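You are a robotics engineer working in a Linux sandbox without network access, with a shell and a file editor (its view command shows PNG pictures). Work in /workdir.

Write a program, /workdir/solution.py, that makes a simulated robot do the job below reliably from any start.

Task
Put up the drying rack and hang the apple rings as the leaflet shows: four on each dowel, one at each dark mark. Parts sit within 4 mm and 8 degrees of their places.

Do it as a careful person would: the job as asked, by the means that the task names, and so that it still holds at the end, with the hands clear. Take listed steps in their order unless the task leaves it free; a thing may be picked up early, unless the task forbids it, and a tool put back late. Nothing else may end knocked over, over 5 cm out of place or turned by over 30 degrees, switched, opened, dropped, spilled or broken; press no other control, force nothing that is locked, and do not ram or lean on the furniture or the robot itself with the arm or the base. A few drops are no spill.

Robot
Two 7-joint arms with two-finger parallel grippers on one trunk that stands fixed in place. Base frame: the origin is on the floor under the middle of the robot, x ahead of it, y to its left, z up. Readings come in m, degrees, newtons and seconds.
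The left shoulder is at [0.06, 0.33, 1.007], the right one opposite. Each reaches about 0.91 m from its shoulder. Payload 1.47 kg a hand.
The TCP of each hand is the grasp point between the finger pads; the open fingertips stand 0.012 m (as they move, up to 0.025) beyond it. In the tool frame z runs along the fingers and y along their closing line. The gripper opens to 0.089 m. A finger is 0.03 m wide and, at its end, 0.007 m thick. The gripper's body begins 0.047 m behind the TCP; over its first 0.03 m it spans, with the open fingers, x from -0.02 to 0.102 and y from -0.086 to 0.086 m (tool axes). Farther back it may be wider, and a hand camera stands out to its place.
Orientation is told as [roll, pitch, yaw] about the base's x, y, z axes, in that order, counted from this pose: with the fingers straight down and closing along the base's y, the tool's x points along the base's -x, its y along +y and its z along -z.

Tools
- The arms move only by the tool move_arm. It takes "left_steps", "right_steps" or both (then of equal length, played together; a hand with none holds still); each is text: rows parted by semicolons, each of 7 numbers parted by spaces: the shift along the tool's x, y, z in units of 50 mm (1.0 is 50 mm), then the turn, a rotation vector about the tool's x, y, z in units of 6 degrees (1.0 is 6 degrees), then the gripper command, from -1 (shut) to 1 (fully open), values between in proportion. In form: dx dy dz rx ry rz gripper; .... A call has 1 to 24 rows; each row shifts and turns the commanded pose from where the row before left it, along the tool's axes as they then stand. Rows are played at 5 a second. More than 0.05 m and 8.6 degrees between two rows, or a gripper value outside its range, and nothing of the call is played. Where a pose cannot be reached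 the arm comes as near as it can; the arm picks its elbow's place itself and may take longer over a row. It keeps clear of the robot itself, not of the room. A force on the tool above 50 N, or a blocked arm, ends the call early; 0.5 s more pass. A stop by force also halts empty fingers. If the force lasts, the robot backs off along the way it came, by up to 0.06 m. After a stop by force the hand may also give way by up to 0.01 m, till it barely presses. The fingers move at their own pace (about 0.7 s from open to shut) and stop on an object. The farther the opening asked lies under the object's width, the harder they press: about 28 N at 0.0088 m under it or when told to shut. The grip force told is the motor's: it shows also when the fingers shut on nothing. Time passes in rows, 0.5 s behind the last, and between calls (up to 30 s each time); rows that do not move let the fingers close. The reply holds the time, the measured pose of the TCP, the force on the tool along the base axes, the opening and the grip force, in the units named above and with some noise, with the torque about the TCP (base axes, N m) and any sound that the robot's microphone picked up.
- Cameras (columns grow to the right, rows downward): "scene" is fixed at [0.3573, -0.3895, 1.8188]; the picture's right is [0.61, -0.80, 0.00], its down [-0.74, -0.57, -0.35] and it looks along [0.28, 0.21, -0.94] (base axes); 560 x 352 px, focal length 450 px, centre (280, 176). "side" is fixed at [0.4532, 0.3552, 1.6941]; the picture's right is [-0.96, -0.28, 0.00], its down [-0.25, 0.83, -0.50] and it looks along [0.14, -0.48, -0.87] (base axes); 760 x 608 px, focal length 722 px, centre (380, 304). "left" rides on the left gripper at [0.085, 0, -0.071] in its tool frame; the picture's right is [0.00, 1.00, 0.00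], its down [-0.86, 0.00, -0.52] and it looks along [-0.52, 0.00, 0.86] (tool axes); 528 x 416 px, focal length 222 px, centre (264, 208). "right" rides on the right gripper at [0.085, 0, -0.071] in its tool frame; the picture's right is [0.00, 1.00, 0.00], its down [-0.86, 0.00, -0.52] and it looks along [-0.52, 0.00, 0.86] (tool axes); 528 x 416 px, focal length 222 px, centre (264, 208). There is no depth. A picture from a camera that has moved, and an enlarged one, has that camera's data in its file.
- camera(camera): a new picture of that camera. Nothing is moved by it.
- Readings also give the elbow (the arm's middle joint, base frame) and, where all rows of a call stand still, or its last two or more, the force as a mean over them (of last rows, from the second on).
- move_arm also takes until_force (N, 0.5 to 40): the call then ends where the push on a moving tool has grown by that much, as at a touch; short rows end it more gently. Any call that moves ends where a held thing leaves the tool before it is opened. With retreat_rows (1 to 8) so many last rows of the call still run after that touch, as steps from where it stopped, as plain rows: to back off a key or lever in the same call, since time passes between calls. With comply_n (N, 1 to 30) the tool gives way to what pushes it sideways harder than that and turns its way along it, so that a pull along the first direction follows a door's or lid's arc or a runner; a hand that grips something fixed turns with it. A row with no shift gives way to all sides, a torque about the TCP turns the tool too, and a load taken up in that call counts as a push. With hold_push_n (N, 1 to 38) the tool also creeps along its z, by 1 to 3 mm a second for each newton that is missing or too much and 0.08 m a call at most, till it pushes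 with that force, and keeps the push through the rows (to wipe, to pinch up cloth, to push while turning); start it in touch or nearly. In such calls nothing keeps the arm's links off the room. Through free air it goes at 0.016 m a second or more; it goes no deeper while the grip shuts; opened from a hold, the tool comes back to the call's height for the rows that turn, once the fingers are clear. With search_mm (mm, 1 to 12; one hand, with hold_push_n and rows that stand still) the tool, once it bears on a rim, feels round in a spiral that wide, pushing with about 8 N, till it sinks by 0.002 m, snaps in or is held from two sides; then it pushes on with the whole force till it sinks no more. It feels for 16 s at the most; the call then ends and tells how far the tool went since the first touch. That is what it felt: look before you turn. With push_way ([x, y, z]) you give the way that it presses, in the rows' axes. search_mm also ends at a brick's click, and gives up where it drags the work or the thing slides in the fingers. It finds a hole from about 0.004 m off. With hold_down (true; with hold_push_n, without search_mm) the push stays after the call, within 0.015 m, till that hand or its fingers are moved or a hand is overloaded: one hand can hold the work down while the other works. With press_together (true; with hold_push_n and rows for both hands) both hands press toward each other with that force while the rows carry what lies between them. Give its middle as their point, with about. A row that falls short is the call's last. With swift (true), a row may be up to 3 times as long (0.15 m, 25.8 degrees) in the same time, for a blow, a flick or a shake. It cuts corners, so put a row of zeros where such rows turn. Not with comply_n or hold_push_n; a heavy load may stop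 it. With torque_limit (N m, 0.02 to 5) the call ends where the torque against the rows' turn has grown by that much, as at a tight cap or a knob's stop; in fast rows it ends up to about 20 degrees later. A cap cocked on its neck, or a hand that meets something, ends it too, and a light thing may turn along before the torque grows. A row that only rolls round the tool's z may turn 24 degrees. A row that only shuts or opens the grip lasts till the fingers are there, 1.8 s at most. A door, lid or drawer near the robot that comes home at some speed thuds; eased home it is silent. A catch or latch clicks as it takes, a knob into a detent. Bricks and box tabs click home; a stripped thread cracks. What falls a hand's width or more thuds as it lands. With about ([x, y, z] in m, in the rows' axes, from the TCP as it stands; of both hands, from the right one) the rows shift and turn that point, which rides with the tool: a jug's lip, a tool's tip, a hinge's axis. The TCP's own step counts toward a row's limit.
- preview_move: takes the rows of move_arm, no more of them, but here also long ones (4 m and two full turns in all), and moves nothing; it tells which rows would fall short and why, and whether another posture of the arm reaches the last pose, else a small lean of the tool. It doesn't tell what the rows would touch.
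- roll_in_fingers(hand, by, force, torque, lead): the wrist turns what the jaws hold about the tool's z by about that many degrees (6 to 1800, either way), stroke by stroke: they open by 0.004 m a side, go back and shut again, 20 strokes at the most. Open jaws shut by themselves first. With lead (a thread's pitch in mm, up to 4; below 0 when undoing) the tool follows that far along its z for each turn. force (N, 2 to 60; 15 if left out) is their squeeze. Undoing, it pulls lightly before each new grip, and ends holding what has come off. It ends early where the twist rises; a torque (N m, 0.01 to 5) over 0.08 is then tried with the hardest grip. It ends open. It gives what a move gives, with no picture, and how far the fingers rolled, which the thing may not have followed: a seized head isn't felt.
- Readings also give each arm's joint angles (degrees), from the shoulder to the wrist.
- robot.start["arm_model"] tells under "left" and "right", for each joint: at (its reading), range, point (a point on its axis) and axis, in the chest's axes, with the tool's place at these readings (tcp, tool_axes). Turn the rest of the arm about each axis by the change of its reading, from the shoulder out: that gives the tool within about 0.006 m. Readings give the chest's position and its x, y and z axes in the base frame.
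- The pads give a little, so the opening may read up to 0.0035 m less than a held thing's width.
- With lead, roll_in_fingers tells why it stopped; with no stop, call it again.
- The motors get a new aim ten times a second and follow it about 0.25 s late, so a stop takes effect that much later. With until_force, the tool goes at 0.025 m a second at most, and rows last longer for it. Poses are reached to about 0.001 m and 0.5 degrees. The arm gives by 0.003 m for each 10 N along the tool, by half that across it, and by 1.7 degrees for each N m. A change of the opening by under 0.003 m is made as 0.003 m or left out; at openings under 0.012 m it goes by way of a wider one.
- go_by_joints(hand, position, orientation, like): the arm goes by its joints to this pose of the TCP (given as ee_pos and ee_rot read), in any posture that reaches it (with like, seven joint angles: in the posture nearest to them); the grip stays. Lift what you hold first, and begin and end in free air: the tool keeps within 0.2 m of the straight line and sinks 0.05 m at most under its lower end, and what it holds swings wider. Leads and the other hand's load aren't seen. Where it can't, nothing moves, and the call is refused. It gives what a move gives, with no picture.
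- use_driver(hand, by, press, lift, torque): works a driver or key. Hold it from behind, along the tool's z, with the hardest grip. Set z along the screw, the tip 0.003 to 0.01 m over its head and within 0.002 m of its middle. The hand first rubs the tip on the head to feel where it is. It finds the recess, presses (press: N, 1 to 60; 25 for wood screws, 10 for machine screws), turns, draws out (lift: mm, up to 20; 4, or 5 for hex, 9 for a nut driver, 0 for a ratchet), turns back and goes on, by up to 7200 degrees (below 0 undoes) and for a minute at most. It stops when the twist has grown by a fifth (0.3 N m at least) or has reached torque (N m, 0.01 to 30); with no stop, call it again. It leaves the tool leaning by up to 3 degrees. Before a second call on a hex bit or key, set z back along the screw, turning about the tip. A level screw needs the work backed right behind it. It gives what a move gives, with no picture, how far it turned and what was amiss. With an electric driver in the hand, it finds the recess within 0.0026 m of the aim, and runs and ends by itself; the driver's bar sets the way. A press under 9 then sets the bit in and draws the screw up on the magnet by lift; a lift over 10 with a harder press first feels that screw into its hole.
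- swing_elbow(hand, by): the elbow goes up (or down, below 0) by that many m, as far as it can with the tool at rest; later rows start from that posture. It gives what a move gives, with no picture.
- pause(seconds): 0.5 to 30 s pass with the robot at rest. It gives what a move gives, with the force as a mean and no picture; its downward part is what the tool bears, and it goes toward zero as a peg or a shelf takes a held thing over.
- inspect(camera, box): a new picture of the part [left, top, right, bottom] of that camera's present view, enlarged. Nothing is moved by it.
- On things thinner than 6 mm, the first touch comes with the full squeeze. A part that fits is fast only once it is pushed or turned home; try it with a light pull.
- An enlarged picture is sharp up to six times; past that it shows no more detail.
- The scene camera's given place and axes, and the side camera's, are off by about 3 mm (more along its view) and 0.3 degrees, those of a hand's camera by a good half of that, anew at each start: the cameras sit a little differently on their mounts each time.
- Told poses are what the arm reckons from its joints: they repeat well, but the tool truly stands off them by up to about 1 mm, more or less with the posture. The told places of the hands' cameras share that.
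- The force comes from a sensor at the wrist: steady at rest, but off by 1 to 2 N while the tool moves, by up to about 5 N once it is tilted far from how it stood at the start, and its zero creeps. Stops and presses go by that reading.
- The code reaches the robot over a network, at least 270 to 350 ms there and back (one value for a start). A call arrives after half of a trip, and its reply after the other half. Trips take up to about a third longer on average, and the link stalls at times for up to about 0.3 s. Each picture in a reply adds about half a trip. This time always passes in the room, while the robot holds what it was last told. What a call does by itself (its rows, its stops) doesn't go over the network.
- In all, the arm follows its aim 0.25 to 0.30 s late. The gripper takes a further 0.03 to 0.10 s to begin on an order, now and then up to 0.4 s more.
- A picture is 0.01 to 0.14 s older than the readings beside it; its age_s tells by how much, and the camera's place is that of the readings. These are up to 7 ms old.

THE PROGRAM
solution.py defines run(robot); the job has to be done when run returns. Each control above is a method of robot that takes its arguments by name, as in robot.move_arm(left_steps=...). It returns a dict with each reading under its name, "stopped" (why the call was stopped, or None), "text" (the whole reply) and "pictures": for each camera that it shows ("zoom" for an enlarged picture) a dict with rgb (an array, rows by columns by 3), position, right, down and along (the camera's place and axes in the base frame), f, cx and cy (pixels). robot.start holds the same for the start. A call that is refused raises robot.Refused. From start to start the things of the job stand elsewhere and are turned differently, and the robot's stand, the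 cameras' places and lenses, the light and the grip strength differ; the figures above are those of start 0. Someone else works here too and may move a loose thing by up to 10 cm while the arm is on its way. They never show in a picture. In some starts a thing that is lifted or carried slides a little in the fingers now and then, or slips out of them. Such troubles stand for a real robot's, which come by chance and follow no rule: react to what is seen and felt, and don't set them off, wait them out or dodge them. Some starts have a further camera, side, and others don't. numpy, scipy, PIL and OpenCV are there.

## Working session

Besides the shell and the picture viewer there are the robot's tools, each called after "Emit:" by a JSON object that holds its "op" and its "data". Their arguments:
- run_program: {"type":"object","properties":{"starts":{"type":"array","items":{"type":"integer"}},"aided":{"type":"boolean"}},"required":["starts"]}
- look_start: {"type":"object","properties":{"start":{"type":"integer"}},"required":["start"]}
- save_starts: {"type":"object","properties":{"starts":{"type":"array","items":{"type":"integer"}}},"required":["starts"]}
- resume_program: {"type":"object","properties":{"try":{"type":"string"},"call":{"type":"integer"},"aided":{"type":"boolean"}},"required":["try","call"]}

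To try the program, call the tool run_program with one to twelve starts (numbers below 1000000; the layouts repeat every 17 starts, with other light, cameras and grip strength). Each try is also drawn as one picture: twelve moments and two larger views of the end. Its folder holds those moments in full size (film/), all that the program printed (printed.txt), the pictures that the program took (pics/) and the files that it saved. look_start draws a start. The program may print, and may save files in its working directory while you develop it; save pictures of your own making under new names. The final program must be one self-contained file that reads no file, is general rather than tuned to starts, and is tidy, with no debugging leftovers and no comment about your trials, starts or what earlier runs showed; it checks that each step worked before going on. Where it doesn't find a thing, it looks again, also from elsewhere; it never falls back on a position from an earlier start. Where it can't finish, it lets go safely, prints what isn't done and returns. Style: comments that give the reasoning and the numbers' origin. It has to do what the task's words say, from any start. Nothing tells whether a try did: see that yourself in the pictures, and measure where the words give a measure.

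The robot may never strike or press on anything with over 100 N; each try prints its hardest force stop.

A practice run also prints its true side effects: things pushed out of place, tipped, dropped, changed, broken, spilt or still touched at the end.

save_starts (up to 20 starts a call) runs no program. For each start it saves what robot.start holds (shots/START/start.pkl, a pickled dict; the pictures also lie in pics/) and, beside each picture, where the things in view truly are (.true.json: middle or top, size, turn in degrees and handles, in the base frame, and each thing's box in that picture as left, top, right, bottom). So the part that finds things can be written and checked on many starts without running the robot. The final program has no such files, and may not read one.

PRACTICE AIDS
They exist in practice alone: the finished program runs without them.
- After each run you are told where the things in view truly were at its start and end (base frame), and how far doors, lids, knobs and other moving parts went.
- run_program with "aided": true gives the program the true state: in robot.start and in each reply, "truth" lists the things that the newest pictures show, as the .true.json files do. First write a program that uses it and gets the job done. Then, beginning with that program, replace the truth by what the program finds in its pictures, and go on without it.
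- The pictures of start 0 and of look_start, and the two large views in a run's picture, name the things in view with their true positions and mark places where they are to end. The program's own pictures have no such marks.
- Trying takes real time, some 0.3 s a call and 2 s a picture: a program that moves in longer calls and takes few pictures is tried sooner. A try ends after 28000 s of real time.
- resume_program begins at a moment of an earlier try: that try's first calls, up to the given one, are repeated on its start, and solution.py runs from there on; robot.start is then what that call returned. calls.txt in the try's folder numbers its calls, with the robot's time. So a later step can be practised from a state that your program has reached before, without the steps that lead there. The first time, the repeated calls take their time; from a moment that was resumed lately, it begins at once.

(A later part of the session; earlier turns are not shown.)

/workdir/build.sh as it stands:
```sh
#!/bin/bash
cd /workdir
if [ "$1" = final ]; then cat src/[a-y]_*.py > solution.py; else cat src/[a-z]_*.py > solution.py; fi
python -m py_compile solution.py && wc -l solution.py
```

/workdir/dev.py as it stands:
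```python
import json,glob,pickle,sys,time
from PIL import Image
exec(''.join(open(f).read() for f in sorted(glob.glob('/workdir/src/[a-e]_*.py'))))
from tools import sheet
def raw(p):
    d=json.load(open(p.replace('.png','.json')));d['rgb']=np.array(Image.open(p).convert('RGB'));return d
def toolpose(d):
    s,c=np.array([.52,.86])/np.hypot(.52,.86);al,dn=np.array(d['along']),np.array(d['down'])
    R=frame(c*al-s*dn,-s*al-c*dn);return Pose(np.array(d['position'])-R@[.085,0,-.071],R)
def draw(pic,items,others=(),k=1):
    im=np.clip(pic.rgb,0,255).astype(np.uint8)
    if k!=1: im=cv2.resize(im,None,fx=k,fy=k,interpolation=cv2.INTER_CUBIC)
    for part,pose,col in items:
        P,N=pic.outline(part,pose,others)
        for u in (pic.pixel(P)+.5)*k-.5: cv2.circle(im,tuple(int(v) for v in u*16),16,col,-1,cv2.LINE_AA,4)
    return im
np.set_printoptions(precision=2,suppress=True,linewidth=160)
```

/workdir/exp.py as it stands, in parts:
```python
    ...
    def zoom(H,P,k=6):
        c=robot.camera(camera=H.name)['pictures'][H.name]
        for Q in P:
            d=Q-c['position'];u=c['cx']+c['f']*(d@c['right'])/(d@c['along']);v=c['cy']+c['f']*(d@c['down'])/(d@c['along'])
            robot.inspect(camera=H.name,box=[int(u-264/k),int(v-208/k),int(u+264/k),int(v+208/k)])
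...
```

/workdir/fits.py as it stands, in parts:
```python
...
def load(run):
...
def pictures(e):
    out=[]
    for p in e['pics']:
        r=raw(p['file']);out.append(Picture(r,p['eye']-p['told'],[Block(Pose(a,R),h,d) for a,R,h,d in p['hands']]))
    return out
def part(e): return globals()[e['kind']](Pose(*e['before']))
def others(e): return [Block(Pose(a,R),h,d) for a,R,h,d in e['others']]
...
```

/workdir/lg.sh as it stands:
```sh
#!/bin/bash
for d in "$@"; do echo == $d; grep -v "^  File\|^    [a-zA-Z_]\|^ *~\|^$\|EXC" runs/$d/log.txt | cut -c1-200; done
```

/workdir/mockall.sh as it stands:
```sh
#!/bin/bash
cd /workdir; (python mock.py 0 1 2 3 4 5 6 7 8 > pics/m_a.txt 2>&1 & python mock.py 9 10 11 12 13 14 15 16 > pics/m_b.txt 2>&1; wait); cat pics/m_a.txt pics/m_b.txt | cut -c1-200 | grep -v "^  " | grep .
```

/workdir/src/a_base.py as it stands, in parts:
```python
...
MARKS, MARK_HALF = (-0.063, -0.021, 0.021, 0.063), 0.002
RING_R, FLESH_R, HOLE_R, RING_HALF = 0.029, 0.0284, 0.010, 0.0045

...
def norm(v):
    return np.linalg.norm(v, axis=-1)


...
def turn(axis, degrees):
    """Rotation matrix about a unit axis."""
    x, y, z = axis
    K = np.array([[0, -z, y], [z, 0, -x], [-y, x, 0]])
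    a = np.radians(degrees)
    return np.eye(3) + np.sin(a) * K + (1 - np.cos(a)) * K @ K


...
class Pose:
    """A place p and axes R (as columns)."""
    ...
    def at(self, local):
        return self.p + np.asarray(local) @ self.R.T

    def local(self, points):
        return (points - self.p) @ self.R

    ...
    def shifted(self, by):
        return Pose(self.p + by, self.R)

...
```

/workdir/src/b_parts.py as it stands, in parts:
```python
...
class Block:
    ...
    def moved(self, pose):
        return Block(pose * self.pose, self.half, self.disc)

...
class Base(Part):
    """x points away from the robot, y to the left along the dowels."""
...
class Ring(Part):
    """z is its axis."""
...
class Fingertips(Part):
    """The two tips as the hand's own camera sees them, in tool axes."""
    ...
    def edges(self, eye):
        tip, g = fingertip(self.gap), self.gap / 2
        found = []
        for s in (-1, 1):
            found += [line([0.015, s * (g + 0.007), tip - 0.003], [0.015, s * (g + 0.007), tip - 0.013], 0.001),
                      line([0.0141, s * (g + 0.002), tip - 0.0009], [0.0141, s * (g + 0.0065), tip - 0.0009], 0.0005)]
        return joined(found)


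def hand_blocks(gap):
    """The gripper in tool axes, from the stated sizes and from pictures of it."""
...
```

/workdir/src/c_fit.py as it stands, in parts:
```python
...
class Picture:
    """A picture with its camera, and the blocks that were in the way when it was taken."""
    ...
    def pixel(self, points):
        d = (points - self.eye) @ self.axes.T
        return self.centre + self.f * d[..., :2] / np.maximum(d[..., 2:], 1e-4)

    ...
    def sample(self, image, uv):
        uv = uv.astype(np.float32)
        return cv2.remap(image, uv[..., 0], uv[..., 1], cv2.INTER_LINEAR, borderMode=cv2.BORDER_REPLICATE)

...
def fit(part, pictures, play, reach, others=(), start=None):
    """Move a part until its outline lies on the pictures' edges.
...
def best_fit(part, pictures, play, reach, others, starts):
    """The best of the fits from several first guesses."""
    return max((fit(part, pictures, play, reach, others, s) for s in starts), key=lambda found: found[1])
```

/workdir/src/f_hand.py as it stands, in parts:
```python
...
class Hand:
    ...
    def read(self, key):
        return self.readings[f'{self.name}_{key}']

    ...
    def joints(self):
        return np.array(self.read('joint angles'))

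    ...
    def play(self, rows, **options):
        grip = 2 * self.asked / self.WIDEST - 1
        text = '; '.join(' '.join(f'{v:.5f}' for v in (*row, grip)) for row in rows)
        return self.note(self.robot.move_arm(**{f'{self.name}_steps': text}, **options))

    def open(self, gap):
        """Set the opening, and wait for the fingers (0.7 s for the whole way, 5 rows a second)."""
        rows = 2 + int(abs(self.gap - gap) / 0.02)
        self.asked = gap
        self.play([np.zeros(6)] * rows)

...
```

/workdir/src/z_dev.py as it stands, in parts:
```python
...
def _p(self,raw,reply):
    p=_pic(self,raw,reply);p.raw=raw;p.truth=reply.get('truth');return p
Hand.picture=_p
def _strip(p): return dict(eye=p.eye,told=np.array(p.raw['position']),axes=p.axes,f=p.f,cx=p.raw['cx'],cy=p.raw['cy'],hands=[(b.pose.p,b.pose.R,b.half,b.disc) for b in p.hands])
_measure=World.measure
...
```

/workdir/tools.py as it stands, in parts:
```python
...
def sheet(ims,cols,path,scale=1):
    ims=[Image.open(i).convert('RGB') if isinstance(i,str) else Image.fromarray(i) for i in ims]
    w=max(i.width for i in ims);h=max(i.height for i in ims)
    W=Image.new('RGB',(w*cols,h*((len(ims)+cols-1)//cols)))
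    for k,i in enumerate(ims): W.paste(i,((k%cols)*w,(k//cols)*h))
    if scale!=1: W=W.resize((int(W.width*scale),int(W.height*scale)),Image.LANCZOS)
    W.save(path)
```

View /workdir/pics/f.png

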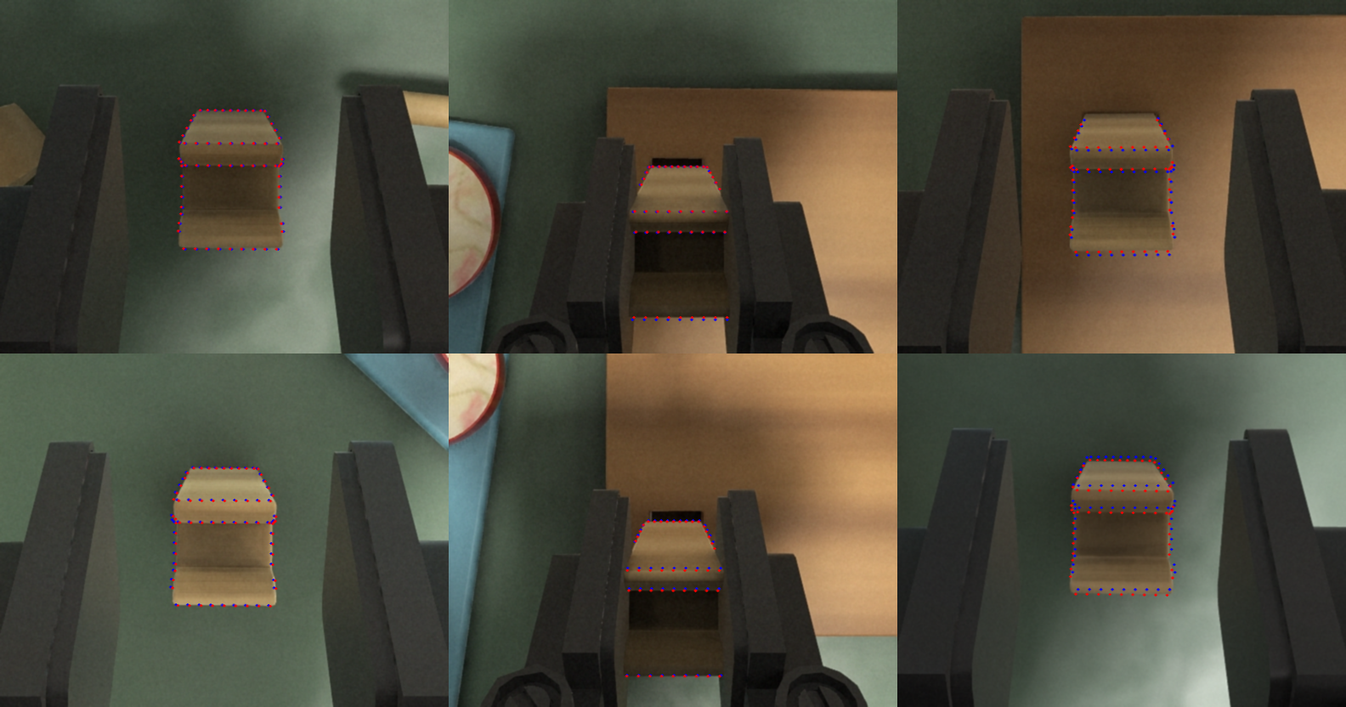

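```bash
cd /workdir && ./build.sh
```

```text
1329 solution.py
```

Emit:
{"op": "run_program", "data": {"starts": [0,1,3,11,13,15], "aided": true}}

```text
start 0: the program ran to its end; ended at 83 s after 56 calls; force stops 0; side effects: ar post1 on the floor; picture: runs/015_start0/film.png
truly, at the start (base frame, m): drying rack base middle [0.724, -0.151, 0.76], turned -91.0 degrees; forked post middle [0.556, 0.164, 0.793], turned -115.0 degrees; forked post middle [0.563, 0.091, 0.793], turned -80.0 degrees; forked post middle [0.573, -0.338, 0.793], turned -98.0 degrees; forked post middle [0.554, -0.383, 0.793], turned -68.0 degrees; wooden dowel middle [0.564, -0.121, 0.768], turned -87.0 degrees; apple ring middle [0.646, 0.199, 0.76], turned -86.0 degrees; apple ring middle [0.643, 0.067, 0.76], turned -61.0 degrees; apple ring middle [0.814, 0.162, 0.758], turned -103.0 degrees; apple ring middle [0.756, 0.072, 0.76], turned -90.0 degrees; wooden dowel middle [0.608, -0.119, 0.768], turned -87.0 degrees; apple ring middle [0.644, -0.404, 0.76], turned -86.0 degrees; apple ring middle [0.627, -0.545, 0.759], turned 53.0 degrees; apple ring middle [0.75, -0.375, 0.76], turned 108.0 degrees; apple ring middle [0.731, -0.515, 0.76], turned 143.0 degrees; dowel rest middle [0.586, -0.12, 0.759], turned -87.0 degrees
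truly, at the end (base frame, m): drying rack base middle [0.724, -0.151, 0.76], turned -91.0 degrees; forked post middle [0.932, 0.086, 0.009], turned -114.0 degrees; forked post middle [0.763, -0.046, 0.799], turned -91.0 degrees; forked post middle [0.573, -0.338, 0.793], turned -98.0 degrees; forked post middle [0.554, -0.383, 0.793], turned -68.0 degrees; wooden dowel middle [0.564, -0.121, 0.768], turned -87.0 degrees; apple ring middle [0.646, 0.199, 0.76], turned -86.0 degrees; apple ring middle [0.643, 0.067, 0.76], turned -61.0 degrees; apple ring middle [0.814, 0.162, 0.758], turned -103.0 degrees; apple ring middle [0.756, 0.072, 0.76], turned -90.0 degrees; wooden dowel middle [0.608, -0.119, 0.768], turned -87.0 degrees; apple ring middle [0.644, -0.404, 0.76], turned -86.0 degrees; apple ring middle [0.627, -0.545, 0.759], turned 53.0 degrees; apple ring middle [0.75, -0.375, 0.76], turned 108.0 degrees; apple ring middle [0.731, -0.515, 0.76], turned 143.0 degrees; small blue board middle [0.711, 0.116, 0.753], turned -90.0 degrees
truly, parts that move: white tart box lid flap turns from 90 (shut) to 0 (open) degrees: 0 at the start, 0 to 0 on the way, 0 at the end
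solution.py:1256: RuntimeWarning: invalid value encountered in arcsin
  _say('  m%d'%_T['n'],who,kind,'ok' if ok else 'FAIL','%.2f'%support,count,'moved',_mm(pose.p-before.p),'%.1f'%before.gap_to(pose)[1],*(('err',_mm(pose.p-t['centre']),'true',t['yaw'],t['tilt'],'axis',_dg(np.degrees(np.arcsin(pose.R[:,ax])))) if t else ()))
<run_path>.Slipped: the left hand lost what it held

start 1: the program ran to its end; ended at 79 s after 54 calls; force stops 0; side effects: ar post2 on the floor; picture: runs/015_start1/film.png
truly, at the start (base frame, m): drying rack base middle [0.723, -0.055, 0.76], turned -90.0 degrees; forked post middle [0.531, 0.135, 0.793], turned -66.0 degrees; forked post middle [0.538, 0.079, 0.793], turned -108.0 degrees; forked post middle [0.566, -0.262, 0.793], turned -93.0 degrees; forked post middle [0.531, -0.286, 0.793], turned -77.0 degrees; wooden dowel middle [0.548, -0.075, 0.768], turned -97.0 degrees; apple ring middle [0.665, 0.306, 0.759], turned 99.0 degrees; apple ring middle [0.657, 0.178, 0.76], turned 82.0 degrees; apple ring middle [0.925, 0.257, 0.754], turned -155.0 degrees; apple ring middle [0.76, 0.144, 0.76], turned -101.0 degrees; wooden dowel middle [0.592, -0.08, 0.768], turned -97.0 degrees; apple ring middle [0.649, -0.289, 0.76], turned -41.0 degrees; apple ring middle [0.636, -0.39, 0.76], turned -70.0 degrees; apple ring middle [0.764, -0.294, 0.76], turned -92.0 degrees; apple ring middle [0.788, -0.372, 0.76], turned 9.0 degrees; dowel rest middle [0.569, -0.077, 0.759], turned -97.0 degrees
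truly, at the end (base frame, m): drying rack base middle [0.723, -0.055, 0.76], turned -90.0 degrees; forked post middle [0.761, 0.05, 0.799], turned -90.0 degrees; forked post middle [0.288, 0.191, 0.009], turned -22.0 degrees; forked post middle [0.566, -0.262, 0.793], turned -93.0 degrees; forked post middle [0.531, -0.286, 0.793], turned -77.0 degrees; wooden dowel middle [0.548, -0.075, 0.768], turned -97.0 degrees; apple ring middle [0.665, 0.306, 0.759], turned 99.0 degrees; apple ring middle [0.657, 0.178, 0.76], turned 82.0 degrees; apple ring middle [0.925, 0.257, 0.754], turned -155.0 degrees; apple ring middle [0.76, 0.144, 0.76], turned -101.0 degrees; wooden dowel middle [0.592, -0.08, 0.768], turned -97.0 degrees; apple ring middle [0.649, -0.289, 0.76], turned -41.0 degrees; apple ring middle [0.636, -0.39, 0.76], turned -70.0 degrees; apple ring middle [0.764, -0.294, 0.76], turned -92.0 degrees; apple ring middle [0.788, -0.372, 0.76], turned 9.0 degrees; dowel rest middle [0.569, -0.077, 0.759], turned -97.0 degrees
<run_path>.Slipped: the left hand lost what it held

start 3: the program ran to its end; ended at 210 s after 136 calls; force stops 0; side effects: ar dowel2 is still touched; picture: runs/015_start3/film.png
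truly, at the start (base frame, m): drying rack base middle [0.727, -0.106, 0.76], turned -84.0 degrees; forked post middle [0.523, 0.082, 0.793], turned -80.0 degrees; forked post middle [0.575, 0.064, 0.793], turned -61.0 degrees; forked post middle [0.584, -0.323, 0.793], turned -107.0 degrees; forked post middle [0.564, -0.267, 0.793], turned -125.0 degrees; wooden dowel middle [0.556, -0.104, 0.768], turned -96.0 degrees; apple ring middle [0.654, 0.207, 0.76], turned -79.0 degrees; apple ring middle [0.65, 0.117, 0.76], turned 84.0 degrees; apple ring middle [0.781, 0.267, 0.76], turned 29.0 degrees; apple ring middle [0.758, 0.136, 0.76], turned -79.0 degrees; wooden dowel middle [0.6, -0.108, 0.768], turned -96.0 degrees; apple ring middle [0.655, -0.334, 0.76], turned -53.0 degrees; apple ring middle [0.705, -0.432, 0.76], turned -164.0 degrees; apple ring middle [0.755, -0.302, 0.76], turned -89.0 degrees; apple ring middle [0.916, -0.425, 0.754], turned -8.0 degrees; door middle [-0.05, -0.672, 0.999], turned to 0.0 degrees (shut 0.0, open 100.0)
truly, at the end (base frame, m): drying rack base middle [0.727, -0.106, 0.76], turned -83.0 degrees; forked post middle [0.753, 0.002, 0.798], turned -84.0 degrees; forked post middle [0.677, -0.007, 0.798], turned -84.0 degrees; forked post middle [0.777, -0.206, 0.798], turned -83.0 degrees; forked post middle [0.702, -0.215, 0.798], turned -83.0 degrees; wooden dowel middle [0.557, -0.104, 0.768], turned -95.0 degrees; apple ring middle [0.654, 0.207, 0.76], turned -79.0 degrees; apple ring middle [0.65, 0.117, 0.76], turned 84.0 degrees; apple ring middle [0.781, 0.267, 0.76], turned 29.0 degrees; apple ring middle [0.758, 0.136, 0.76], turned -79.0 degrees; wooden dowel middle [0.606, -0.143, 0.86], turned -84.0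 degrees; apple ring middle [0.655, -0.334, 0.76], turned -53.0 degrees; apple ring middle [0.705, -0.432, 0.76], turned -164.0 degrees; apple ring middle [0.755, -0.302, 0.76], turned -89.0 degrees; apple ring middle [0.916, -0.425, 0.754], turned -8.0 degrees; small blue board middle [0.706, 0.172, 0.753], turned -79.0 degrees
truly, parts that move: door turns from 0 (shut) to 100 (open) degrees: 0 at the start, 0 to 0 on the way, 0 at the end
<run_path>.Trouble: the ring cannot be taken

start 11: the program ran to its end; ended at 209 s after 138 calls; force stops 0; side effects: ar dowel2 is still touched; picture: runs/015_start11/film.png
truly, at the start (base frame, m): drying rack base middle [0.737, -0.052, 0.76], turned -86.0 degrees; forked post middle [0.562, 0.198, 0.793], turned -51.0 degrees; forked post middle [0.56, 0.14, 0.793], turned -93.0 degrees; forked post middle [0.595, -0.19, 0.793], turned -91.0 degrees; forked post middle [0.533, -0.343, 0.793], turned -121.0 degrees; wooden dowel middle [0.55, -0.019, 0.768], turned -99.0 degrees; apple ring middle [0.66, 0.258, 0.76], turned -94.0 degrees; apple ring middle [0.654, 0.169, 0.76], turned -94.0 degrees; apple ring middle [0.883, 0.264, 0.754], turned -82.0 degrees; apple ring middle [0.747, 0.147, 0.76], turned 151.0 degrees; wooden dowel middle [0.594, -0.026, 0.768], turned -99.0 degrees; apple ring middle [0.639, -0.261, 0.76], turned -147.0 degrees; apple ring middle [0.634, -0.431, 0.754], turned -60.0 degrees; apple ring middle [0.754, -0.24, 0.76], turned 68.0 degrees; apple ring middle [0.777, -0.375, 0.76], turned 83.0 degrees; small blue board middle [0.717, -0.3, 0.753], turned -90.0 degrees
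truly, at the end (base frame, m): drying rack base middle [0.737, -0.052, 0.76], turned -86.0 degrees; forked post middle [0.693, 0.051, 0.798], turned -86.0 degrees; forked post middle [0.768, 0.055, 0.798], turned -86.0 degrees; forked post middle [0.782, -0.155, 0.798], turned -86.0 degrees; forked post middle [0.706, -0.159, 0.798], turned -86.0 degrees; wooden dowel middle [0.553, -0.02, 0.768], turned -99.0 degrees; apple ring middle [0.66, 0.258, 0.76], turned -94.0 degrees; apple ring middle [0.654, 0.169, 0.76], turned -94.0 degrees; apple ring middle [0.883, 0.264, 0.754], turned -82.0 degrees; apple ring middle [0.747, 0.147, 0.76], turned 151.0 degrees; wooden dowel middle [0.612, -0.081, 0.861], turned -86.0 degrees; apple ring middle [0.639, -0.261, 0.76], turned -147.0 degrees; apple ring middle [0.634, -0.431, 0.754], turned -60.0 degrees; apple ring middle [0.754, -0.24, 0.76], turned 68.0 degrees; apple ring middle [0.777, -0.375, 0.76], turned 83.0 degrees; small blue board middle [0.701, 0.211, 0.753], turned -94.0 degrees
solution.py:1256: RuntimeWarning: invalid value encountered in arcsin
  _say('  m%d'%_T['n'],who,kind,'ok' if ok else 'FAIL','%.2f'%support,count,'moved',_mm(pose.p-before.p),'%.1f'%before.gap_to(pose)[1],*(('err',_mm(pose.p-t['centre']),'true',t['yaw'],t['tilt'],'axis',_dg(np.degrees(np.arcsin(pose.R[:,ax])))) if t else ()))
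<run_path>.Trouble: the ring cannot be taken

start 13: the program ran to its end; ended at 188 s after 129 calls; force stops 0; side effects: ar dowel2 is still touched; picture: runs/015_start13/film.png
truly, at the start (base frame, m): drying rack base middle [0.716, -0.06, 0.76], turned -87.0 degrees; forked post middle [0.532, 0.208, 0.793], turned -71.0 degrees; forked post middle [0.529, 0.147, 0.793], turned -96.0 degrees; forked post middle [0.592, -0.179, 0.793], turned -100.0 degrees; forked post middle [0.55, -0.332, 0.793], turned -97.0 degrees; wooden dowel middle [0.535, -0.024, 0.768], turned -91.0 degrees; apple ring middle [0.66, 0.274, 0.76], turned -101.0 degrees; apple ring middle [0.668, 0.166, 0.76], turned -124.0 degrees; apple ring middle [0.764, 0.247, 0.76], turned -106.0 degrees; apple ring middle [0.753, 0.134, 0.76], turned -127.0 degrees; wooden dowel middle [0.579, -0.025, 0.768], turned -91.0 degrees; apple ring middle [0.633, -0.244, 0.76], turned -11.0 degrees; apple ring middle [0.634, -0.422, 0.754], turned -30.0 degrees; apple ring middle [0.783, -0.326, 0.76], turned 169.0 degrees; apple ring middle [0.773, -0.454, 0.754], turned -69.0 degrees; dowel rest middle [0.556, -0.024, 0.759], turned -91.0 degrees
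truly, at the end (base frame, m): drying rack base middle [0.716, -0.059, 0.76], turned -88.0 degrees; forked post middle [0.674, 0.045, 0.798], turned -88.0 degrees; forked post middle [0.75, 0.048, 0.798], turned -88.0 degrees; forked post middle [0.758, -0.163, 0.798], turned -87.0 degrees; forked post middle [0.682, -0.165, 0.798], turned -88.0 degrees; wooden dowel middle [0.535, -0.024, 0.768], turned -91.0 degrees; apple ring middle [0.66, 0.274, 0.76], turned -101.0 degrees; apple ring middle [0.668, 0.166, 0.76], turned -124.0 degrees; apple ring middle [0.764, 0.247, 0.76], turned -106.0 degrees; apple ring middle [0.753, 0.134, 0.76], turned -127.0 degrees; wooden dowel middle [0.577, -0.025, 0.95], turned -91.0 degrees; apple ring middle [0.633, -0.244, 0.76], turned -11.0 degrees; apple ring middle [0.634, -0.422, 0.754], turned -30.0 degrees; apple ring middle [0.783, -0.326, 0.76], turned 169.0 degrees; apple ring middle [0.773, -0.454, 0.754], turned -69.0 degrees; dowel rest middle [0.556, -0.024, 0.759], turned -91.0 degrees
<run_path>.Trouble: the right hand has no free way

start 15: the program ran to its end; ended at 199 s after 124 calls; force stops 0; side effects: ar dowel2 is still touched; picture: runs/015_start15/film.png
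truly, at the start (base frame, m): drying rack base middle [0.725, -0.144, 0.76], turned -82.0 degrees; forked post middle [0.571, 0.112, 0.793], turned -69.0 degrees; forked post middle [0.523, 0.043, 0.793], turned -83.0 degrees; forked post middle [0.563, -0.372, 0.793], turned -113.0 degrees; forked post middle [0.555, -0.287, 0.793], turned -99.0 degrees; wooden dowel middle [0.537, -0.121, 0.768], turned -90.0 degrees; apple ring middle [0.658, 0.192, 0.76], turned -58.0 degrees; apple ring middle [0.649, 0.077, 0.76], turned -91.0 degrees; apple ring middle [0.852, 0.191, 0.754], turned 85.0 degrees; apple ring middle [0.745, 0.067, 0.76], turned -2.0 degrees; wooden dowel middle [0.581, -0.121, 0.768], turned -90.0 degrees; apple ring middle [0.658, -0.404, 0.76], turned -1.0 degrees; apple ring middle [0.696, -0.571, 0.754], turned 26.0 degrees; apple ring middle [0.78, -0.351, 0.76], turned -75.0 degrees; apple ring middle [0.869, -0.449, 0.754], turned -71.0 degrees; small blue board middle [0.694, 0.121, 0.753], turned -91.0 degrees
truly, at the end (base frame, m): drying rack base middle [0.725, -0.144, 0.76], turned -82.0 degrees; forked post middle [0.672, -0.046, 0.798], turned -82.0 degrees; forked post middle [0.747, -0.035, 0.798], turned -82.0 degrees; forked post middle [0.702, -0.254, 0.798], turned -82.0 degrees; forked post middle [0.777, -0.242, 0.798], turned -82.0 degrees; wooden dowel middle [0.538, -0.121, 0.768], turned -90.0 degrees; apple ring middle [0.658, 0.192, 0.76], turned -58.0 degrees; apple ring middle [0.649, 0.077, 0.76], turned -91.0 degrees; apple ring middle [0.852, 0.191, 0.754], turned 85.0 degrees; apple ring middle [0.745, 0.067, 0.76], turned -2.0 degrees; wooden dowel middle [0.583, -0.12, 0.989], turned -90.0 degrees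; apple ring middle [0.658, -0.404, 0.76], turned -1.0 degrees; apple ring middle [0.696, -0.571, 0.754], turned 26.0 degrees; apple ring middle [0.78, -0.351, 0.76], turned -75.0 degrees; apple ring middle [0.869, -0.449, 0.754], turned -71.0 degrees; dowel rest middle [0.56, -0.121, 0.759], turned -90.0 degrees
truly, parts that move: white tart box lid flap turns from 90 (shut) to 0 (open) degrees: 0 at the start, 0 to 0 on the way, 0 at the end
solution.py:1256: RuntimeWarning: invalid value encountered in arcsin
  _say('  m%d'%_T['n'],who,kind,'ok' if ok else 'FAIL','%.2f'%support,count,'moved',_mm(pose.p-before.p),'%.1f'%before.gap_to(pose)[1],*(('err',_mm(pose.p-t['centre']),'true',t['yaw'],t['tilt'],'axis',_dg(np.degrees(np.arcsin(pose.R[:,ax])))) if t else ()))
<run_path>.Trouble: the right hand has no free way
```

```bash
cd /workdir; ./lg.sh 015_start0 015_start1 | grep -v END | tail -42; for k in 3 11 13 15; do ./lg.sh 015_start$k | grep -v END | tail -9; done; tail -12 runs/015_start0/calls.txt
```

```text
== 015_start0
    6   calibrate left True [1.0 -1.1 -0.6]
   12   calibrate right True [0.3 0.0 2.4]
   31 > set_post 1 1
   38   m0 set_post Post ok 0.87 65 moved [-0.3 0.4 -0.3] 0.5 err [-0.3 0.4 0.2] true -80.0 0 axis [0.0 0.0 90.0]
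   43   grasp True 0.018 28.4 J [32.9 17.0 -5.5 126.3 -68.0 20.5 99.3]
   50   m1 insert Post ok 0.82 44 moved [-0.1 0.2 -1.0] 0.2 err [-0.2 0.2 -0.9] true -91.0 0 axis [0.3 0.0 89.7]
   50   m2 insert Base ok 0.97 29 moved [-1.0 0.5 0.1] 0.2 err [-1.0 0.5 0.1] true -91.0 0 axis [0.8 89.2 0.0]
   63   m3 insert Post ok 0.79 54 moved [-0.5 -0.1 -0.9] 0.4 err [-1.0 -0.1 -1.2] true -91.0 0 axis [0.4 0.1 89.6]
   63 > set_post -1 1
   70   m4 set_post Post ok 0.83 65 moved [-0.2 -0.0 -0.4] 0.2 err [-0.2 -0.0 0.1] true -115.0 0 axis [0.0 0.0 nan]
   76   grasp True 0.018 27.8 J [12.2 15.4 15.7 127.8 111.1 -5.4 -111.6]
   80 ! left heard: thud
   80 ! left stopped (left hand): the held thing left the tool; the commanded pose is now the measured one
<run_path>.Slipped: the left hand lost what it held
   82 finished
== 015_start1
    8   calibrate left True [-0.1 -0.5 0.6]
   14   calibrate right True [1.5 0.2 -5.7]
   33 > set_post 1 1
   40   m0 set_post Post ok 0.89 66 moved [-0.1 0.9 -0.2] 0.5 err [-0.1 0.9 0.3] true -66.0 0 axis [0.0 0.0 90.0]
   45   grasp True 0.0179 27.9 J [20.3 11.6 8.7 132.2 -67.4 31.5 111.0]
   52   m1 insert Post ok 0.89 46 moved [0.1 0.0 -1.9] 0.5 err [-0.2 1.3 0.5] true -90.0 1 axis [-0.5 0.1 89.5]
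   52   m2 insert Base ok 0.96 29 moved [-0.2 0.9 0.0] 0.4 err [-0.2 0.9 0.0] true -90.0 0 axis [-0.4 89.6 0.0]
   64   m3 insert Post ok 0.82 55 moved [0.1 0.5 -0.7] 0.4 err [-0.9 1.6 -1.1] true -90.0 0 axis [0.4 0.0 89.6]
   64 > set_post -1 1
   69   m4 set_post Post ok 0.87 66 moved [-0.3 1.5 -0.2] 0.4 err [-0.3 1.5 0.3] true -108.0 0 axis [0.0 0.0 90.0]
   75   grasp True 0.0179 28.1 J [38.0 16.1 -18.8 130.0 -86.4 -2.8 91.3]
   76 ! left stopped in row 5 (left hand): the held thing left the tool; the commanded pose is now the measured one
<run_path>.Slipped: the left hand lost what it held
   78 finished
  170   m16 take_dowel Dowel ok 0.94 108 moved [-0.2 0.8 -0.6] 0.6 err [-0.2 0.8 -0.6] true -96.0 11 axis [5.4 84.6 0.0]
  184   grasp True 0.008 27.8 J [-1.5 23.5 9.9 124.2 36.8 22.9 -112.1]
  188   swing failed right [604.4 -263.8 865.4] [-0.7 3.9 5.8 117.5 24.0 47.8 -95.7]
  192   swing failed right [604.4 -263.8 865.4] [0.3 -10.6 3.1 137.8 -4.7 17.8 7.6]
  199   m17 measure_held_dowel Dowel ok 0.88 72 moved [0.2 0.1 0.3] 0.0 err [-1.3 2.2 -0.4] true -83.0 49 axis [-7.2 82.8 -0.1]
  201 > take_ring left
  208   m18 take_ring Ring ok 0.95 150 moved [0.3 1.1 -3.3] 0.4 err [0.3 1.1 -2.8] true 84.0 0 axis [0.0 -0.4 89.6]
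<run_path>.Trouble: the ring cannot be taken
  208 finished
  170   m16 take_dowel Dowel ok 0.92 109 moved [0.9 -0.6 -0.2] 0.1 err [0.9 -0.6 -0.2] true -99.0 11 axis [9.1 80.9 0.0]
  184   grasp True 0.0079 28.4 J [11.8 23.6 7.2 125.1 37.9 17.2 -99.3]
  188   swing failed right [606.5 -204.3 865.5] [14.2 3.6 1.2 119.1 21.1 42.1 -80.6]
  192   swing failed right [606.5 -204.3 865.5] [-1.3 -10.6 4.8 137.8 -4.3 18.0 7.0]
  199   m17 measure_held_dowel Dowel ok 0.86 76 moved [-1.0 -0.1 1.6] 0.4 err [-0.0 -0.1 -0.3] true -86.0 55 axis [-3.8 86.1 0.6]
  201 > take_ring left
  207   m18 take_ring Ring ok 0.97 150 moved [-0.6 -0.1 -4.4] 0.7 err [-0.6 -0.1 -3.9] true -94.0 0 axis [0.4 -0.6 89.3]
<run_path>.Trouble: the ring cannot be taken
  207 finished
  146   m14 insert Base ok 0.97 16 moved [-0.4 0.1 0.0] 0.1 err [-1.1 -0.4 0.4] true -88.0 0 axis [-2.5 87.5 0.0]
  158   m15 insert Post ok 0.77 53 moved [-0.2 0.6 -0.7] 0.3 err [-0.7 -0.4 0.2] true -88.0 0 axis [0.3 0.2 89.7]
  162 > take_dowel right
  169   m16 take_dowel Dowel ok 0.94 107 moved [-1.5 0.3 -0.5] 0.2 err [-1.5 0.3 -0.5] true -91.0 11 axis [0.8 89.2 0.0]
  182   grasp True 0.008 27.2 J [8.6 24.3 9.1 123.3 36.5 21.1 -107.3]
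  186   swing failed right [581.5 -208.3 866.6] [9.8 4.6 4.7 117.1 22.9 45.7 -90.6]
  186   swing failed right [580.0 -300.0 1000.0] [9.8 4.6 4.7 117.1 22.9 45.7 -90.6]
<run_path>.Trouble: the right hand has no free way
  186 finished
  164   m16 insert Base ok 0.92 17 moved [0.2 0.2 -0.0] 0.0 err [-0.7 -0.3 0.2] true -82.0 0 axis [-8.2 81.8 0.0]
  175   m17 insert Post ok 0.81 56 moved [-0.2 -0.4 -0.6] 0.3 err [-0.5 -0.0 0.1] true -82.0 0 axis [0.3 -0.0 89.7]
  179 > take_dowel right
  186   m18 take_dowel Dowel ok 0.95 107 moved [1.2 -1.7 -0.3] 0.2 err [1.2 -1.7 -0.3] true -90.0 11 axis [0.2 89.8 0.0]
  191   grasp True 0.0081 28.2 J [0.4 22.6 5.2 124.1 39.7 27.2 -121.0]
  196   swing failed right [605.8 -305.7 865.8] [1.0 1.7 1.1 113.0 23.5 56.8 -100.8]
  196   swing failed right [580.0 -300.0 1000.0] [1.0 1.7 1.1 113.0 23.5 56.8 -100.8]
<run_path>.Trouble: the right hand has no free way
  196 finished
45 70.0 s move_arm
46 70.4 s inspect
47 71.8 s move_arm
48 73.7 s move_arm
49 74.8 s move_arm
50 76.5 s move_arm
51 78.0 s move_arm
52 79.9 s move_arm
53 81.6 s go_by_joints
54 81.9 s camera
55 82.4 s camera
56 82.9 s camera
```

```bash
cd /workdir && ls runs/015_start0/film runs/015_start1/film; ls runs/015_start1/pics | tail -8; tail -9 runs/015_start1/calls.txt; tail -50 runs/010_start1/solution.py; cat runs/010_start1/printed.txt | head -40
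```

```text
runs/015_start0/film:
00_0s.png
01_6s.png
02_18s.png
03_24s.png
04_34s.png
05_39s.png
06_52s.png
07_60s.png
08_70s.png
09_76s.png
10_82s.png
11_83s.png

runs/015_start1/film:
00_0s.png
01_6s.png
02_18s.png
03_24s.png
04_30s.png
05_36s.png
06_48s.png
07_54s.png
08_61s.png
09_66s.png
10_78s.png
11_79s.png
057_zoom.json
057_zoom.png
064_scene.json
064_scene.png
065_left.json
065_left.png
066_right.json
066_right.png
46 69.6 s inspect
47 71.0 s move_arm
48 72.8 s move_arm
49 74.7 s move_arm
50 75.9 s move_arm
51 77.5 s move_arm
52 77.8 s camera
53 78.2 s camera
54 78.7 s camera
    def joints(s,p,R,like=None):
        o=Rot.from_matrix(R@DOWN).as_euler('xyz',degrees=True)
        kw={} if like is None else {'like':list(like)}
        r=s.take(s.robot.go_by_joints(hand=s.name,position=[float(v) for v in p],orientation=[float(v) for v in o],**kw));s.sync();return r
    def err(s,p,R):
        return np.round((s.p-p)*1000,1),np.round(np.degrees(Rot.from_matrix(s.R@R.T).as_rotvec()),1)
def hands(robot):
    st=dict(robot.start);return Hand(robot,'left',st),Hand(robot,'right',st)

def tipz(gap): return .012+np.sqrt(.055**2-(gap/2-.00894)**2)-.04204
def truth(robot,name=None,cam='scene'):
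    T=robot.camera(camera=cam)['truth']
    return [t for t in T if name is None or name in t['name']]
def extra(r):
    return [l for l in r['text'].split('\n') if not l.split(':')[0] in ('time','chest position','chest axes') and not (l.split(':')[0] in r and l.startswith(('left_','right_'))) and 'joints allow' not in l]
def run(robot):
    L,R=hands(robot)
    T=robot.start['truth']
    bc=np.array([t for t in T if 'base' in t['name']][0]['centre'])
    L.move(L.cp+0.0*Z);
    L.joints([0.5,0.15,0.98],leaning(-90,0),[20,10,0,120,0,30,20]);R.joints([0.5,-0.35,0.98],leaning(0,30),[0,10,0,120,0,30,0])
    def near(name,p,cam):
        T=truth(robot,name,cam)
        return min(T,key=lambda t:np.linalg.norm(t['centre']-p)) if T else None
    def rel(H,name,tag,r):
        t=near(name,H.p,H.name)
        if t: print(tag,name,np.round((t['centre']-H.p)*1000).tolist(),t['yaw'],t['tilt'],H['finger_gap'],H['grasp_force'],extra(r),H.state['time'])
        else: print(tag,name,'unseen',extra(r))
    T=truth(robot)
    t=min([t for t in T if 'post' in t['name']],key=lambda t:t['centre'][1])
    d=min([t for t in T if 'wooden' in t['name']],key=lambda t:t['centre'][0])
    top=np.array([*t['centre'][:2],0.837]);R0=leaning(t['yaw']+90,35)
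    p=top-0.013*Z-R0@[-0.003,0,0.012]
    R.grip=0.028/0.0444-1
    R.move(p+0.06*Z,R0);rel(R,'post','before',{'text':''})
    R.move(p,R0);r=R.open(0);rel(R,'post','grip',r)
    r=R.move(p+0.06*Z);rel(R,'post','lift',r)
    for k in range(4):
        r=R.move(p+0.11*Z+0.12*X*(1-k%2));rel(R,'post','carry',r)
        if R['finger_gap']<0.01:break
    R.move(p+0.002*Z);R.open(0.03);R.move(p+0.15*Z-0.05*Y)
    a=turn(Z,d['yaw']+90)@Y
    R0=frame(-Z,-a);p=np.array(d['centre'])+0.042*a-R0@[0,0,0.013]
    L.grip=0.022/0.0444-1
    L.move(p+0.15*Z,R0);rel(L,'wooden','before',{'text':''})
    L.move(p,R0);r=L.open(0);rel(L,'wooden','grip',r)
    r=L.move(p+0.06*Z);rel(L,'wooden','lift',r)
    for k in range(4):
        r=L.move(p+0.13*Z+0.1*X*(1-k%2));rel(L,'wooden','carry',r)
        if L['finger_gap']<0.004:break
before post [5.0, 2.0, -101.0] -77.0 0 0.0275 0.1 [''] 9.3
grip post [5.0, 1.0, -41.0] -77.0 0 0.0179 27.3 [] 12.5
lift post [6.0, 1.0, -41.0] -77.0 0 0.0179 28.3 [] 14.7
carry post [5.0, 1.0, -42.0] -77.0 0 0.0179 28.3 [] 17.0
carry post [5.0, 1.0, -41.0] -77.0 0 0.0179 28.3 [] 19.0
carry post [5.0, 1.0, -41.0] -77.0 0 0.0179 27.5 [] 21.1
carry post [5.0, 1.0, -41.0] -77.0 0 0.0179 27.4 [] 23.3
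before wooden [-4.0, -41.0, -162.0] -97.0 11 0.0218 0.2 [''] 31.2
grip wooden [-6.0, -40.0, -12.0] -97.0 12 0.0077 28.3 [] 35.1
lift wooden [-5.0, -41.0, -12.0] -97.0 12 0.0077 27.7 [] 36.9
carry wooden [-5.0, -41.0, -12.0] -97.0 12 0.0077 28.2 [] 39.1
carry wooden [-5.0, -41.0, -12.0] -97.0 12 0.0077 28.1 [] 41.4
carry wooden [-5.0, -40.0, -12.0] -97.0 12 0.0077 28.2 [] 43.6
carry wooden [-5.0, -41.0, -12.0] -97.0 12 0.0077 27.6 [] 45.9
```

```bash
cd /workdir
cat > t4.py <<'E'
from fits import *
import re
for k in (0,1,3,11,13,15):
    run='015_start%d'%k;txt=open('runs/%s/log.txt'%run).read()
    cal={m[0]:np.array([float(v) for v in m[1].split()])/1e3 for m in re.findall(r'calibrate (\w+) True \[(.*?)\]',txt)}
    T={}
    for f in glob.glob('shots/%d/pics/*.true.json'%k):
        for t in json.load(open(f))['things']:
            if 'centre' in t: T[t['name'],tuple(t['centre'])]=t
    T=list(T.values())
    fs=[f for f in sorted(glob.glob('runs/%s/pics/0[12]*.png'%run)) if 'left' in f or 'right' in f][:6]
    for hand in ('left','right'):
        B=[];Rr=[]
        for f in fs:
            if hand not in f: continue
            r=raw(f);tp=toolpose(r);pic=Picture(r,np.zeros(3),[b.moved(tp) for b in hand_blocks(.058)])
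            for t in T:
                if 'rack base' in t['name']:
                    P=Base(Pose(t['centre'],turn(Z,t['yaw']+90)));pose,s,n=fit(P,[pic],[.005,.005,.01,0,0,2],.005)
                    if s>.6 and n>200:B.append((pose.p-P.pose.p)*1e3)
                if 'apple' in t['name'] and t['tilt']==0 and t['centre'][2]>.757:
                    P=Ring(Pose([*t['centre'][:2],.7605]))
                    if norm(P.pose.p[:2]-pic.eye[:2])>.22: continue
                    pose,s,n=fit(P,[pic],[.005,.005,.02,0,0,0],.005)
                    if s>.7 and n>100:Rr.append((pose.p-P.pose.p)*1e3)
        print(k,hand,'cal dz %.1f'%((tp.R@cal[hand])[2]*1e3),'base',np.array(B)[:,2] if B else None,'rings',np.array(Rr)[:,2].mean().round(1) if Rr else None,len(Rr))
E
python t4.py
```

```text
0 left cal dz 1.1 base [-2.88 -3.4 ] rings -11.5 8
0 right cal dz -1.8 base [0.58 0.48 1.56] rings -10.0 4
1 left cal dz -0.6 base [-1.34 -1.03 -0.64] rings -10.1 4
1 right cal dz 5.5 base [-8.79 -8.59 -7.71] rings -16.2 7
3 left cal dz -1.6 base [2.84 0.98] rings -9.5 7
3 right cal dz -0.4 base [-1.88 -1.47 -1.45] rings -12.4 6
11 left cal dz -0.6 base [-2.99 -2.76 -1.32] rings -11.8 6
11 right cal dz -0.0 base [-2.32 -1.61 -1.23] rings -10.4 6
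13 left cal dz -3.1 base [2.31 2.05 1.5 ] rings -8.3 7
13 right cal dz 0.3 base [-2.69 -2.68 -1.92] rings -11.2 4
15 left cal dz -2.7 base [2.03 1.13] rings -7.6 8
15 right cal dz 1.1 base [-2.15 -2.   -2.17] rings -11.2 3
```

```bash
cd /workdir && cat > t5.py <<'E'
from fits import *
import matplotlib
E
cat > t5.py <<'E'
from fits import *
ims=[]
for run in ('015_start3','015_start11'):
  for e in load(run):
    if e['kind']!='Ring': continue
    pic=pictures(e)[0];P=part(e);P.pose=Pose([*e['after'][0][:2],.7605])
    pose,s,n=fit(P,[pic],[.003,.003,0,0,0,0],.003)
    print(run,pic.eye,pose.p,pic.f)
    a=np.radians(np.arange(0,360,2));r=np.arange(.007,.032,.00005)
    pts=pose.at(np.stack([r[:,None]*np.cos(a),r[:,None]*np.sin(a),0*r[:,None]*a+.0045],-1))
    im=pic.sample(pic.rgb,pic.pixel(pts))
    g=np.gradient(im,axis=0);m=norm(g)
    for lo,hi in((.008,.012),(.026,.0284),(.0284,.031)):
        k=(r>lo)&(r<hi);print([round(1e3*r[k][m[k][:,j:j+15].mean(1).argmax()],2) for j in range(0,180,15)])
    ims+=[np.clip(pic.rgb,0,255).astype(np.uint8),cv2.resize(np.clip(im,0,255).astype(np.uint8),(528,416))]
sheet(ims,2,'pics/f.png')
E
python t5.py
```

```text
015_start3 [0.63 0.12 0.95] [0.65 0.12 0.76] 862.4
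[np.float64(9.8), np.float64(9.75), np.float64(9.75), np.float64(9.75), np.float64(9.9), np.float64(9.95), np.float64(10.0), np.float64(10.0), np.float64(9.9), np.float64(9.95), np.float64(9.85), np.float64(9.8)]
[np.float64(27.75), np.float64(27.7), np.float64(27.65), np.float64(27.7), np.float64(27.75), np.float64(27.75), np.float64(27.85), np.float64(27.85), np.float64(27.85), np.float64(27.9), np.float64(27.85), np.float64(27.8)]
[np.float64(28.5), np.float64(28.5), np.float64(28.45), np.float64(28.45), np.float64(28.45), np.float64(29.0), np.float64(29.0), np.float64(28.6), np.float64(28.6), np.float64(28.6), np.float64(28.55), np.float64(28.5)]
015_start11 [0.63 0.17 0.95] [0.65 0.17 0.76] 862.4
[np.float64(9.7), np.float64(9.7), np.float64(9.35), np.float64(9.8), np.float64(9.9), np.float64(10.0), np.float64(10.0), np.float64(9.95), np.float64(9.6), np.float64(9.85), np.float64(9.75), np.float64(9.7)]
[np.float64(27.5), np.float64(27.5), np.float64(27.5), np.float64(27.55), np.float64(27.65), np.float64(27.7), np.float64(27.7), np.float64(27.7), np.float64(27.65), np.float64(27.65), np.float64(27.55), np.float64(27.45)]
[np.float64(28.45), np.float64(28.45), np.float64(28.45), np.float64(28.6), np.float64(28.75), np.float64(28.45), np.float64(28.45), np.float64(28.45), np.float64(28.45), np.float64(28.45), np.float64(28.45), np.float64(28.45)]
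```

View /workdir/pics/f.png

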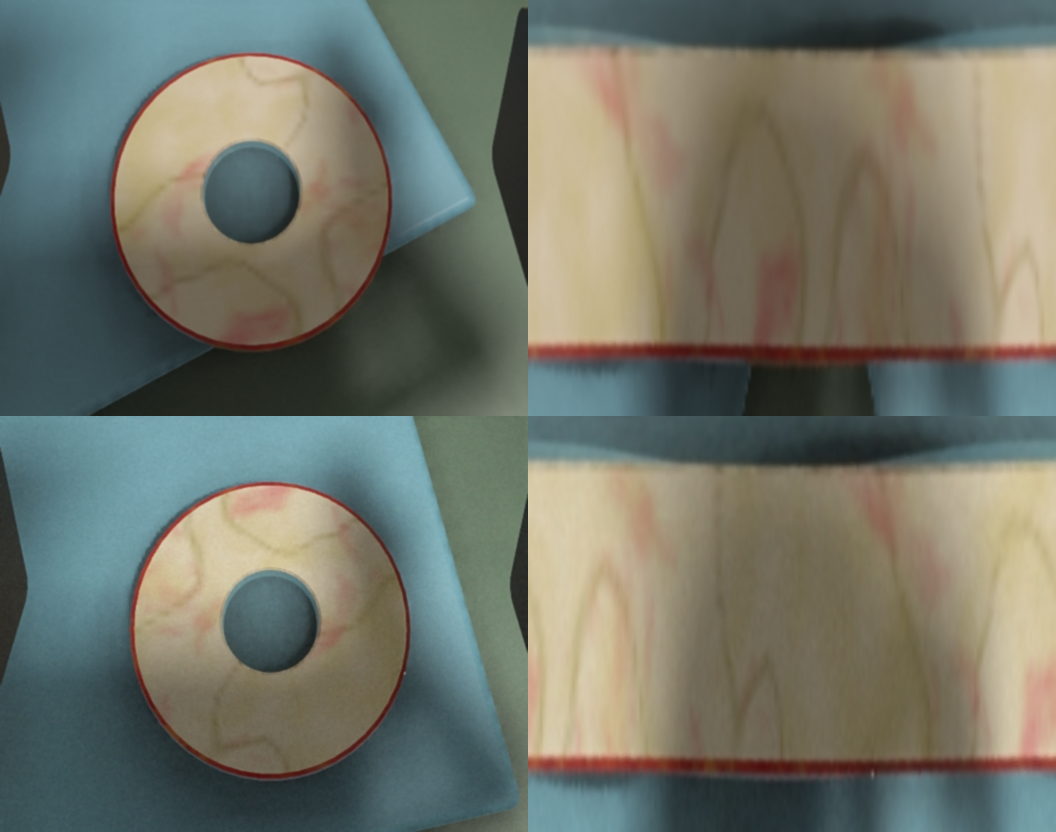

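```bash
cd /workdir && python - <<'E'
s=open('src/a_base.py').read()
s=s.replace("0.029, 0.0284, 0.010, 0.0045","0.0288, 0.0279, 0.0099, 0.0045")
open('src/a_base.py','w').write(s)
s=open('src/b_parts.py').read()
s=s.replace("s * (g + 0.007), tip - 0.003], [0.015, s * (g + 0.007), tip - 0.013]","s * (g + 0.0074), tip - 0.003], [0.015, s * (g + 0.0074), tip - 0.013]")
open('src/b_parts.py','w').write(s)
s=open('src/z_dev.py').read()
s=s.replace("p.raw=raw;","p.raw=raw;p.hand=self.name;").replace("return dict(eye=p.eye,","return dict(hand=p.hand,eye=p.eye,").replace("np.arcsin(pose.R[:,ax])","np.arcsin(np.clip(pose.R[:,ax],-1,1))")
open('src/z_dev.py','w').write(s)
E
cat > t6.py <<'E'
from fits import *
import re,collections
def calib(f):
    r=raw(f);tp=toolpose(r);tips=Fingertips(tp,.058);pic=Picture(r)
    starts=[tp.shifted(np.array([a,0,b])@pic.axes) for a in(-.003,-.0015,0,.0015,.003) for b in(-.003,0,.003)]
    pose,s,_=best_fit(tips,[pic],[.003]*3+[0]*3,.003,(),starts);return -tp.local(pose.p),s
E_=collections.defaultdict(list);C=[]
for run in sys.argv[1:]:
    txt=open('runs/%s/log.txt'%run).read()
    old={m[0]:np.array([float(v) for v in m[1].split()])/1e3 for m in re.findall(r'calibrate (\w+) True \[(.*?)\]',txt)}
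    z=sorted(glob.glob('runs/%s/pics/*zoom.png'%run));new={}
    for h,f in zip(('left','right'),z): new[h],s=calib(f);C.append(new[h]);print(run,h,new[h]*1e3,'%.2f'%s)
    for e in load(run):
        if not e['truth']: continue
        for p in e['pics']:
            R=toolpose(raw(p['file'])).R;h=min(old,key=lambda h:norm(R@old[h]-p['eye']+p['told']));p['eye']=p['told']+R@new[h]
        P=part(e);play=np.array(e['play'],float)
        if e['kind'] in('Post','Ring'): play[2]=.005
        if e['who']=='insert' and e['kind']=='Post' and e['play'][1]<.0005: e['who']='inhand'
        pose,s,n=fit(P,pictures(e),play,e['reach'],others(e))
        E_[e['who'],e['kind']].append([*((pose.p-e['truth']['centre'])*1e3),s])
print('cal mean',np.mean(C,0)*1e3,np.std(C,0)*1e3)
for k,v in E_.items(): print(k,len(v),np.mean(v,0),np.std(v,0),np.min(v,0)[3].round(2))
E
python t6.py 015_start{0,1,3,11,13,15}
```

```text
015_start0 left [ 1.23 -0.55 -1.48] 0.97
015_start0 right [-0.13 -0.21  1.88] 0.91
015_start1 left [ 0.94 -1.02 -0.03] 0.96
015_start1 right [ 2.48  0.04 -5.34] 0.98
015_start3 left [-1.25  1.32 -0.02] 0.96
015_start3 right [ 0.22 -0.19  0.55] 0.98
015_start11 left [ 0.98 -0.16  0.55] 0.97
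015_start11 right [0.92 0.2  0.5 ] 0.98
015_start13 left [-0.4  -0.85  2.65] 0.94
015_start13 right [-0.57  2.36 -0.92] 0.98
015_start15 left [-1.43 -1.22  1.31] 0.96
015_start15 right [ 1.18 -0.8  -0.73] 0.99
cal mean [ 0.35 -0.09 -0.09] [1.1  0.98 1.94]
('set_post', 'Post') 20 [-0.33  0.5  -0.98  0.86] [0.64 1.03 0.73 0.03] 0.79
('inhand', 'Post') 19 [-0.4   0.29 -2.35  0.83] [0.64 0.81 0.88 0.05] 0.72
('insert', 'Base') 19 [-0.77  0.34  0.2   0.96] [0.86 0.82 0.08 0.02] 0.92
('insert', 'Post') 18 [-0.53  0.28 -1.57  0.81] [0.63 0.89 0.7  0.05] 0.71
('take_dowel', 'Dowel') 4 [-0.28  0.21 -0.4   0.94] [1.2  0.6  0.16 0.01] 0.92
('measure_held_dowel', 'Dowel') 2 [-1.05  1.57 -1.35  0.85] [0.71 0.76 0.16 0.  ] 0.85
('take_ring', 'Ring') 2 [-0.5   1.12 -0.53  0.96] [0.22 0.59 0.61 0.01] 0.95
```

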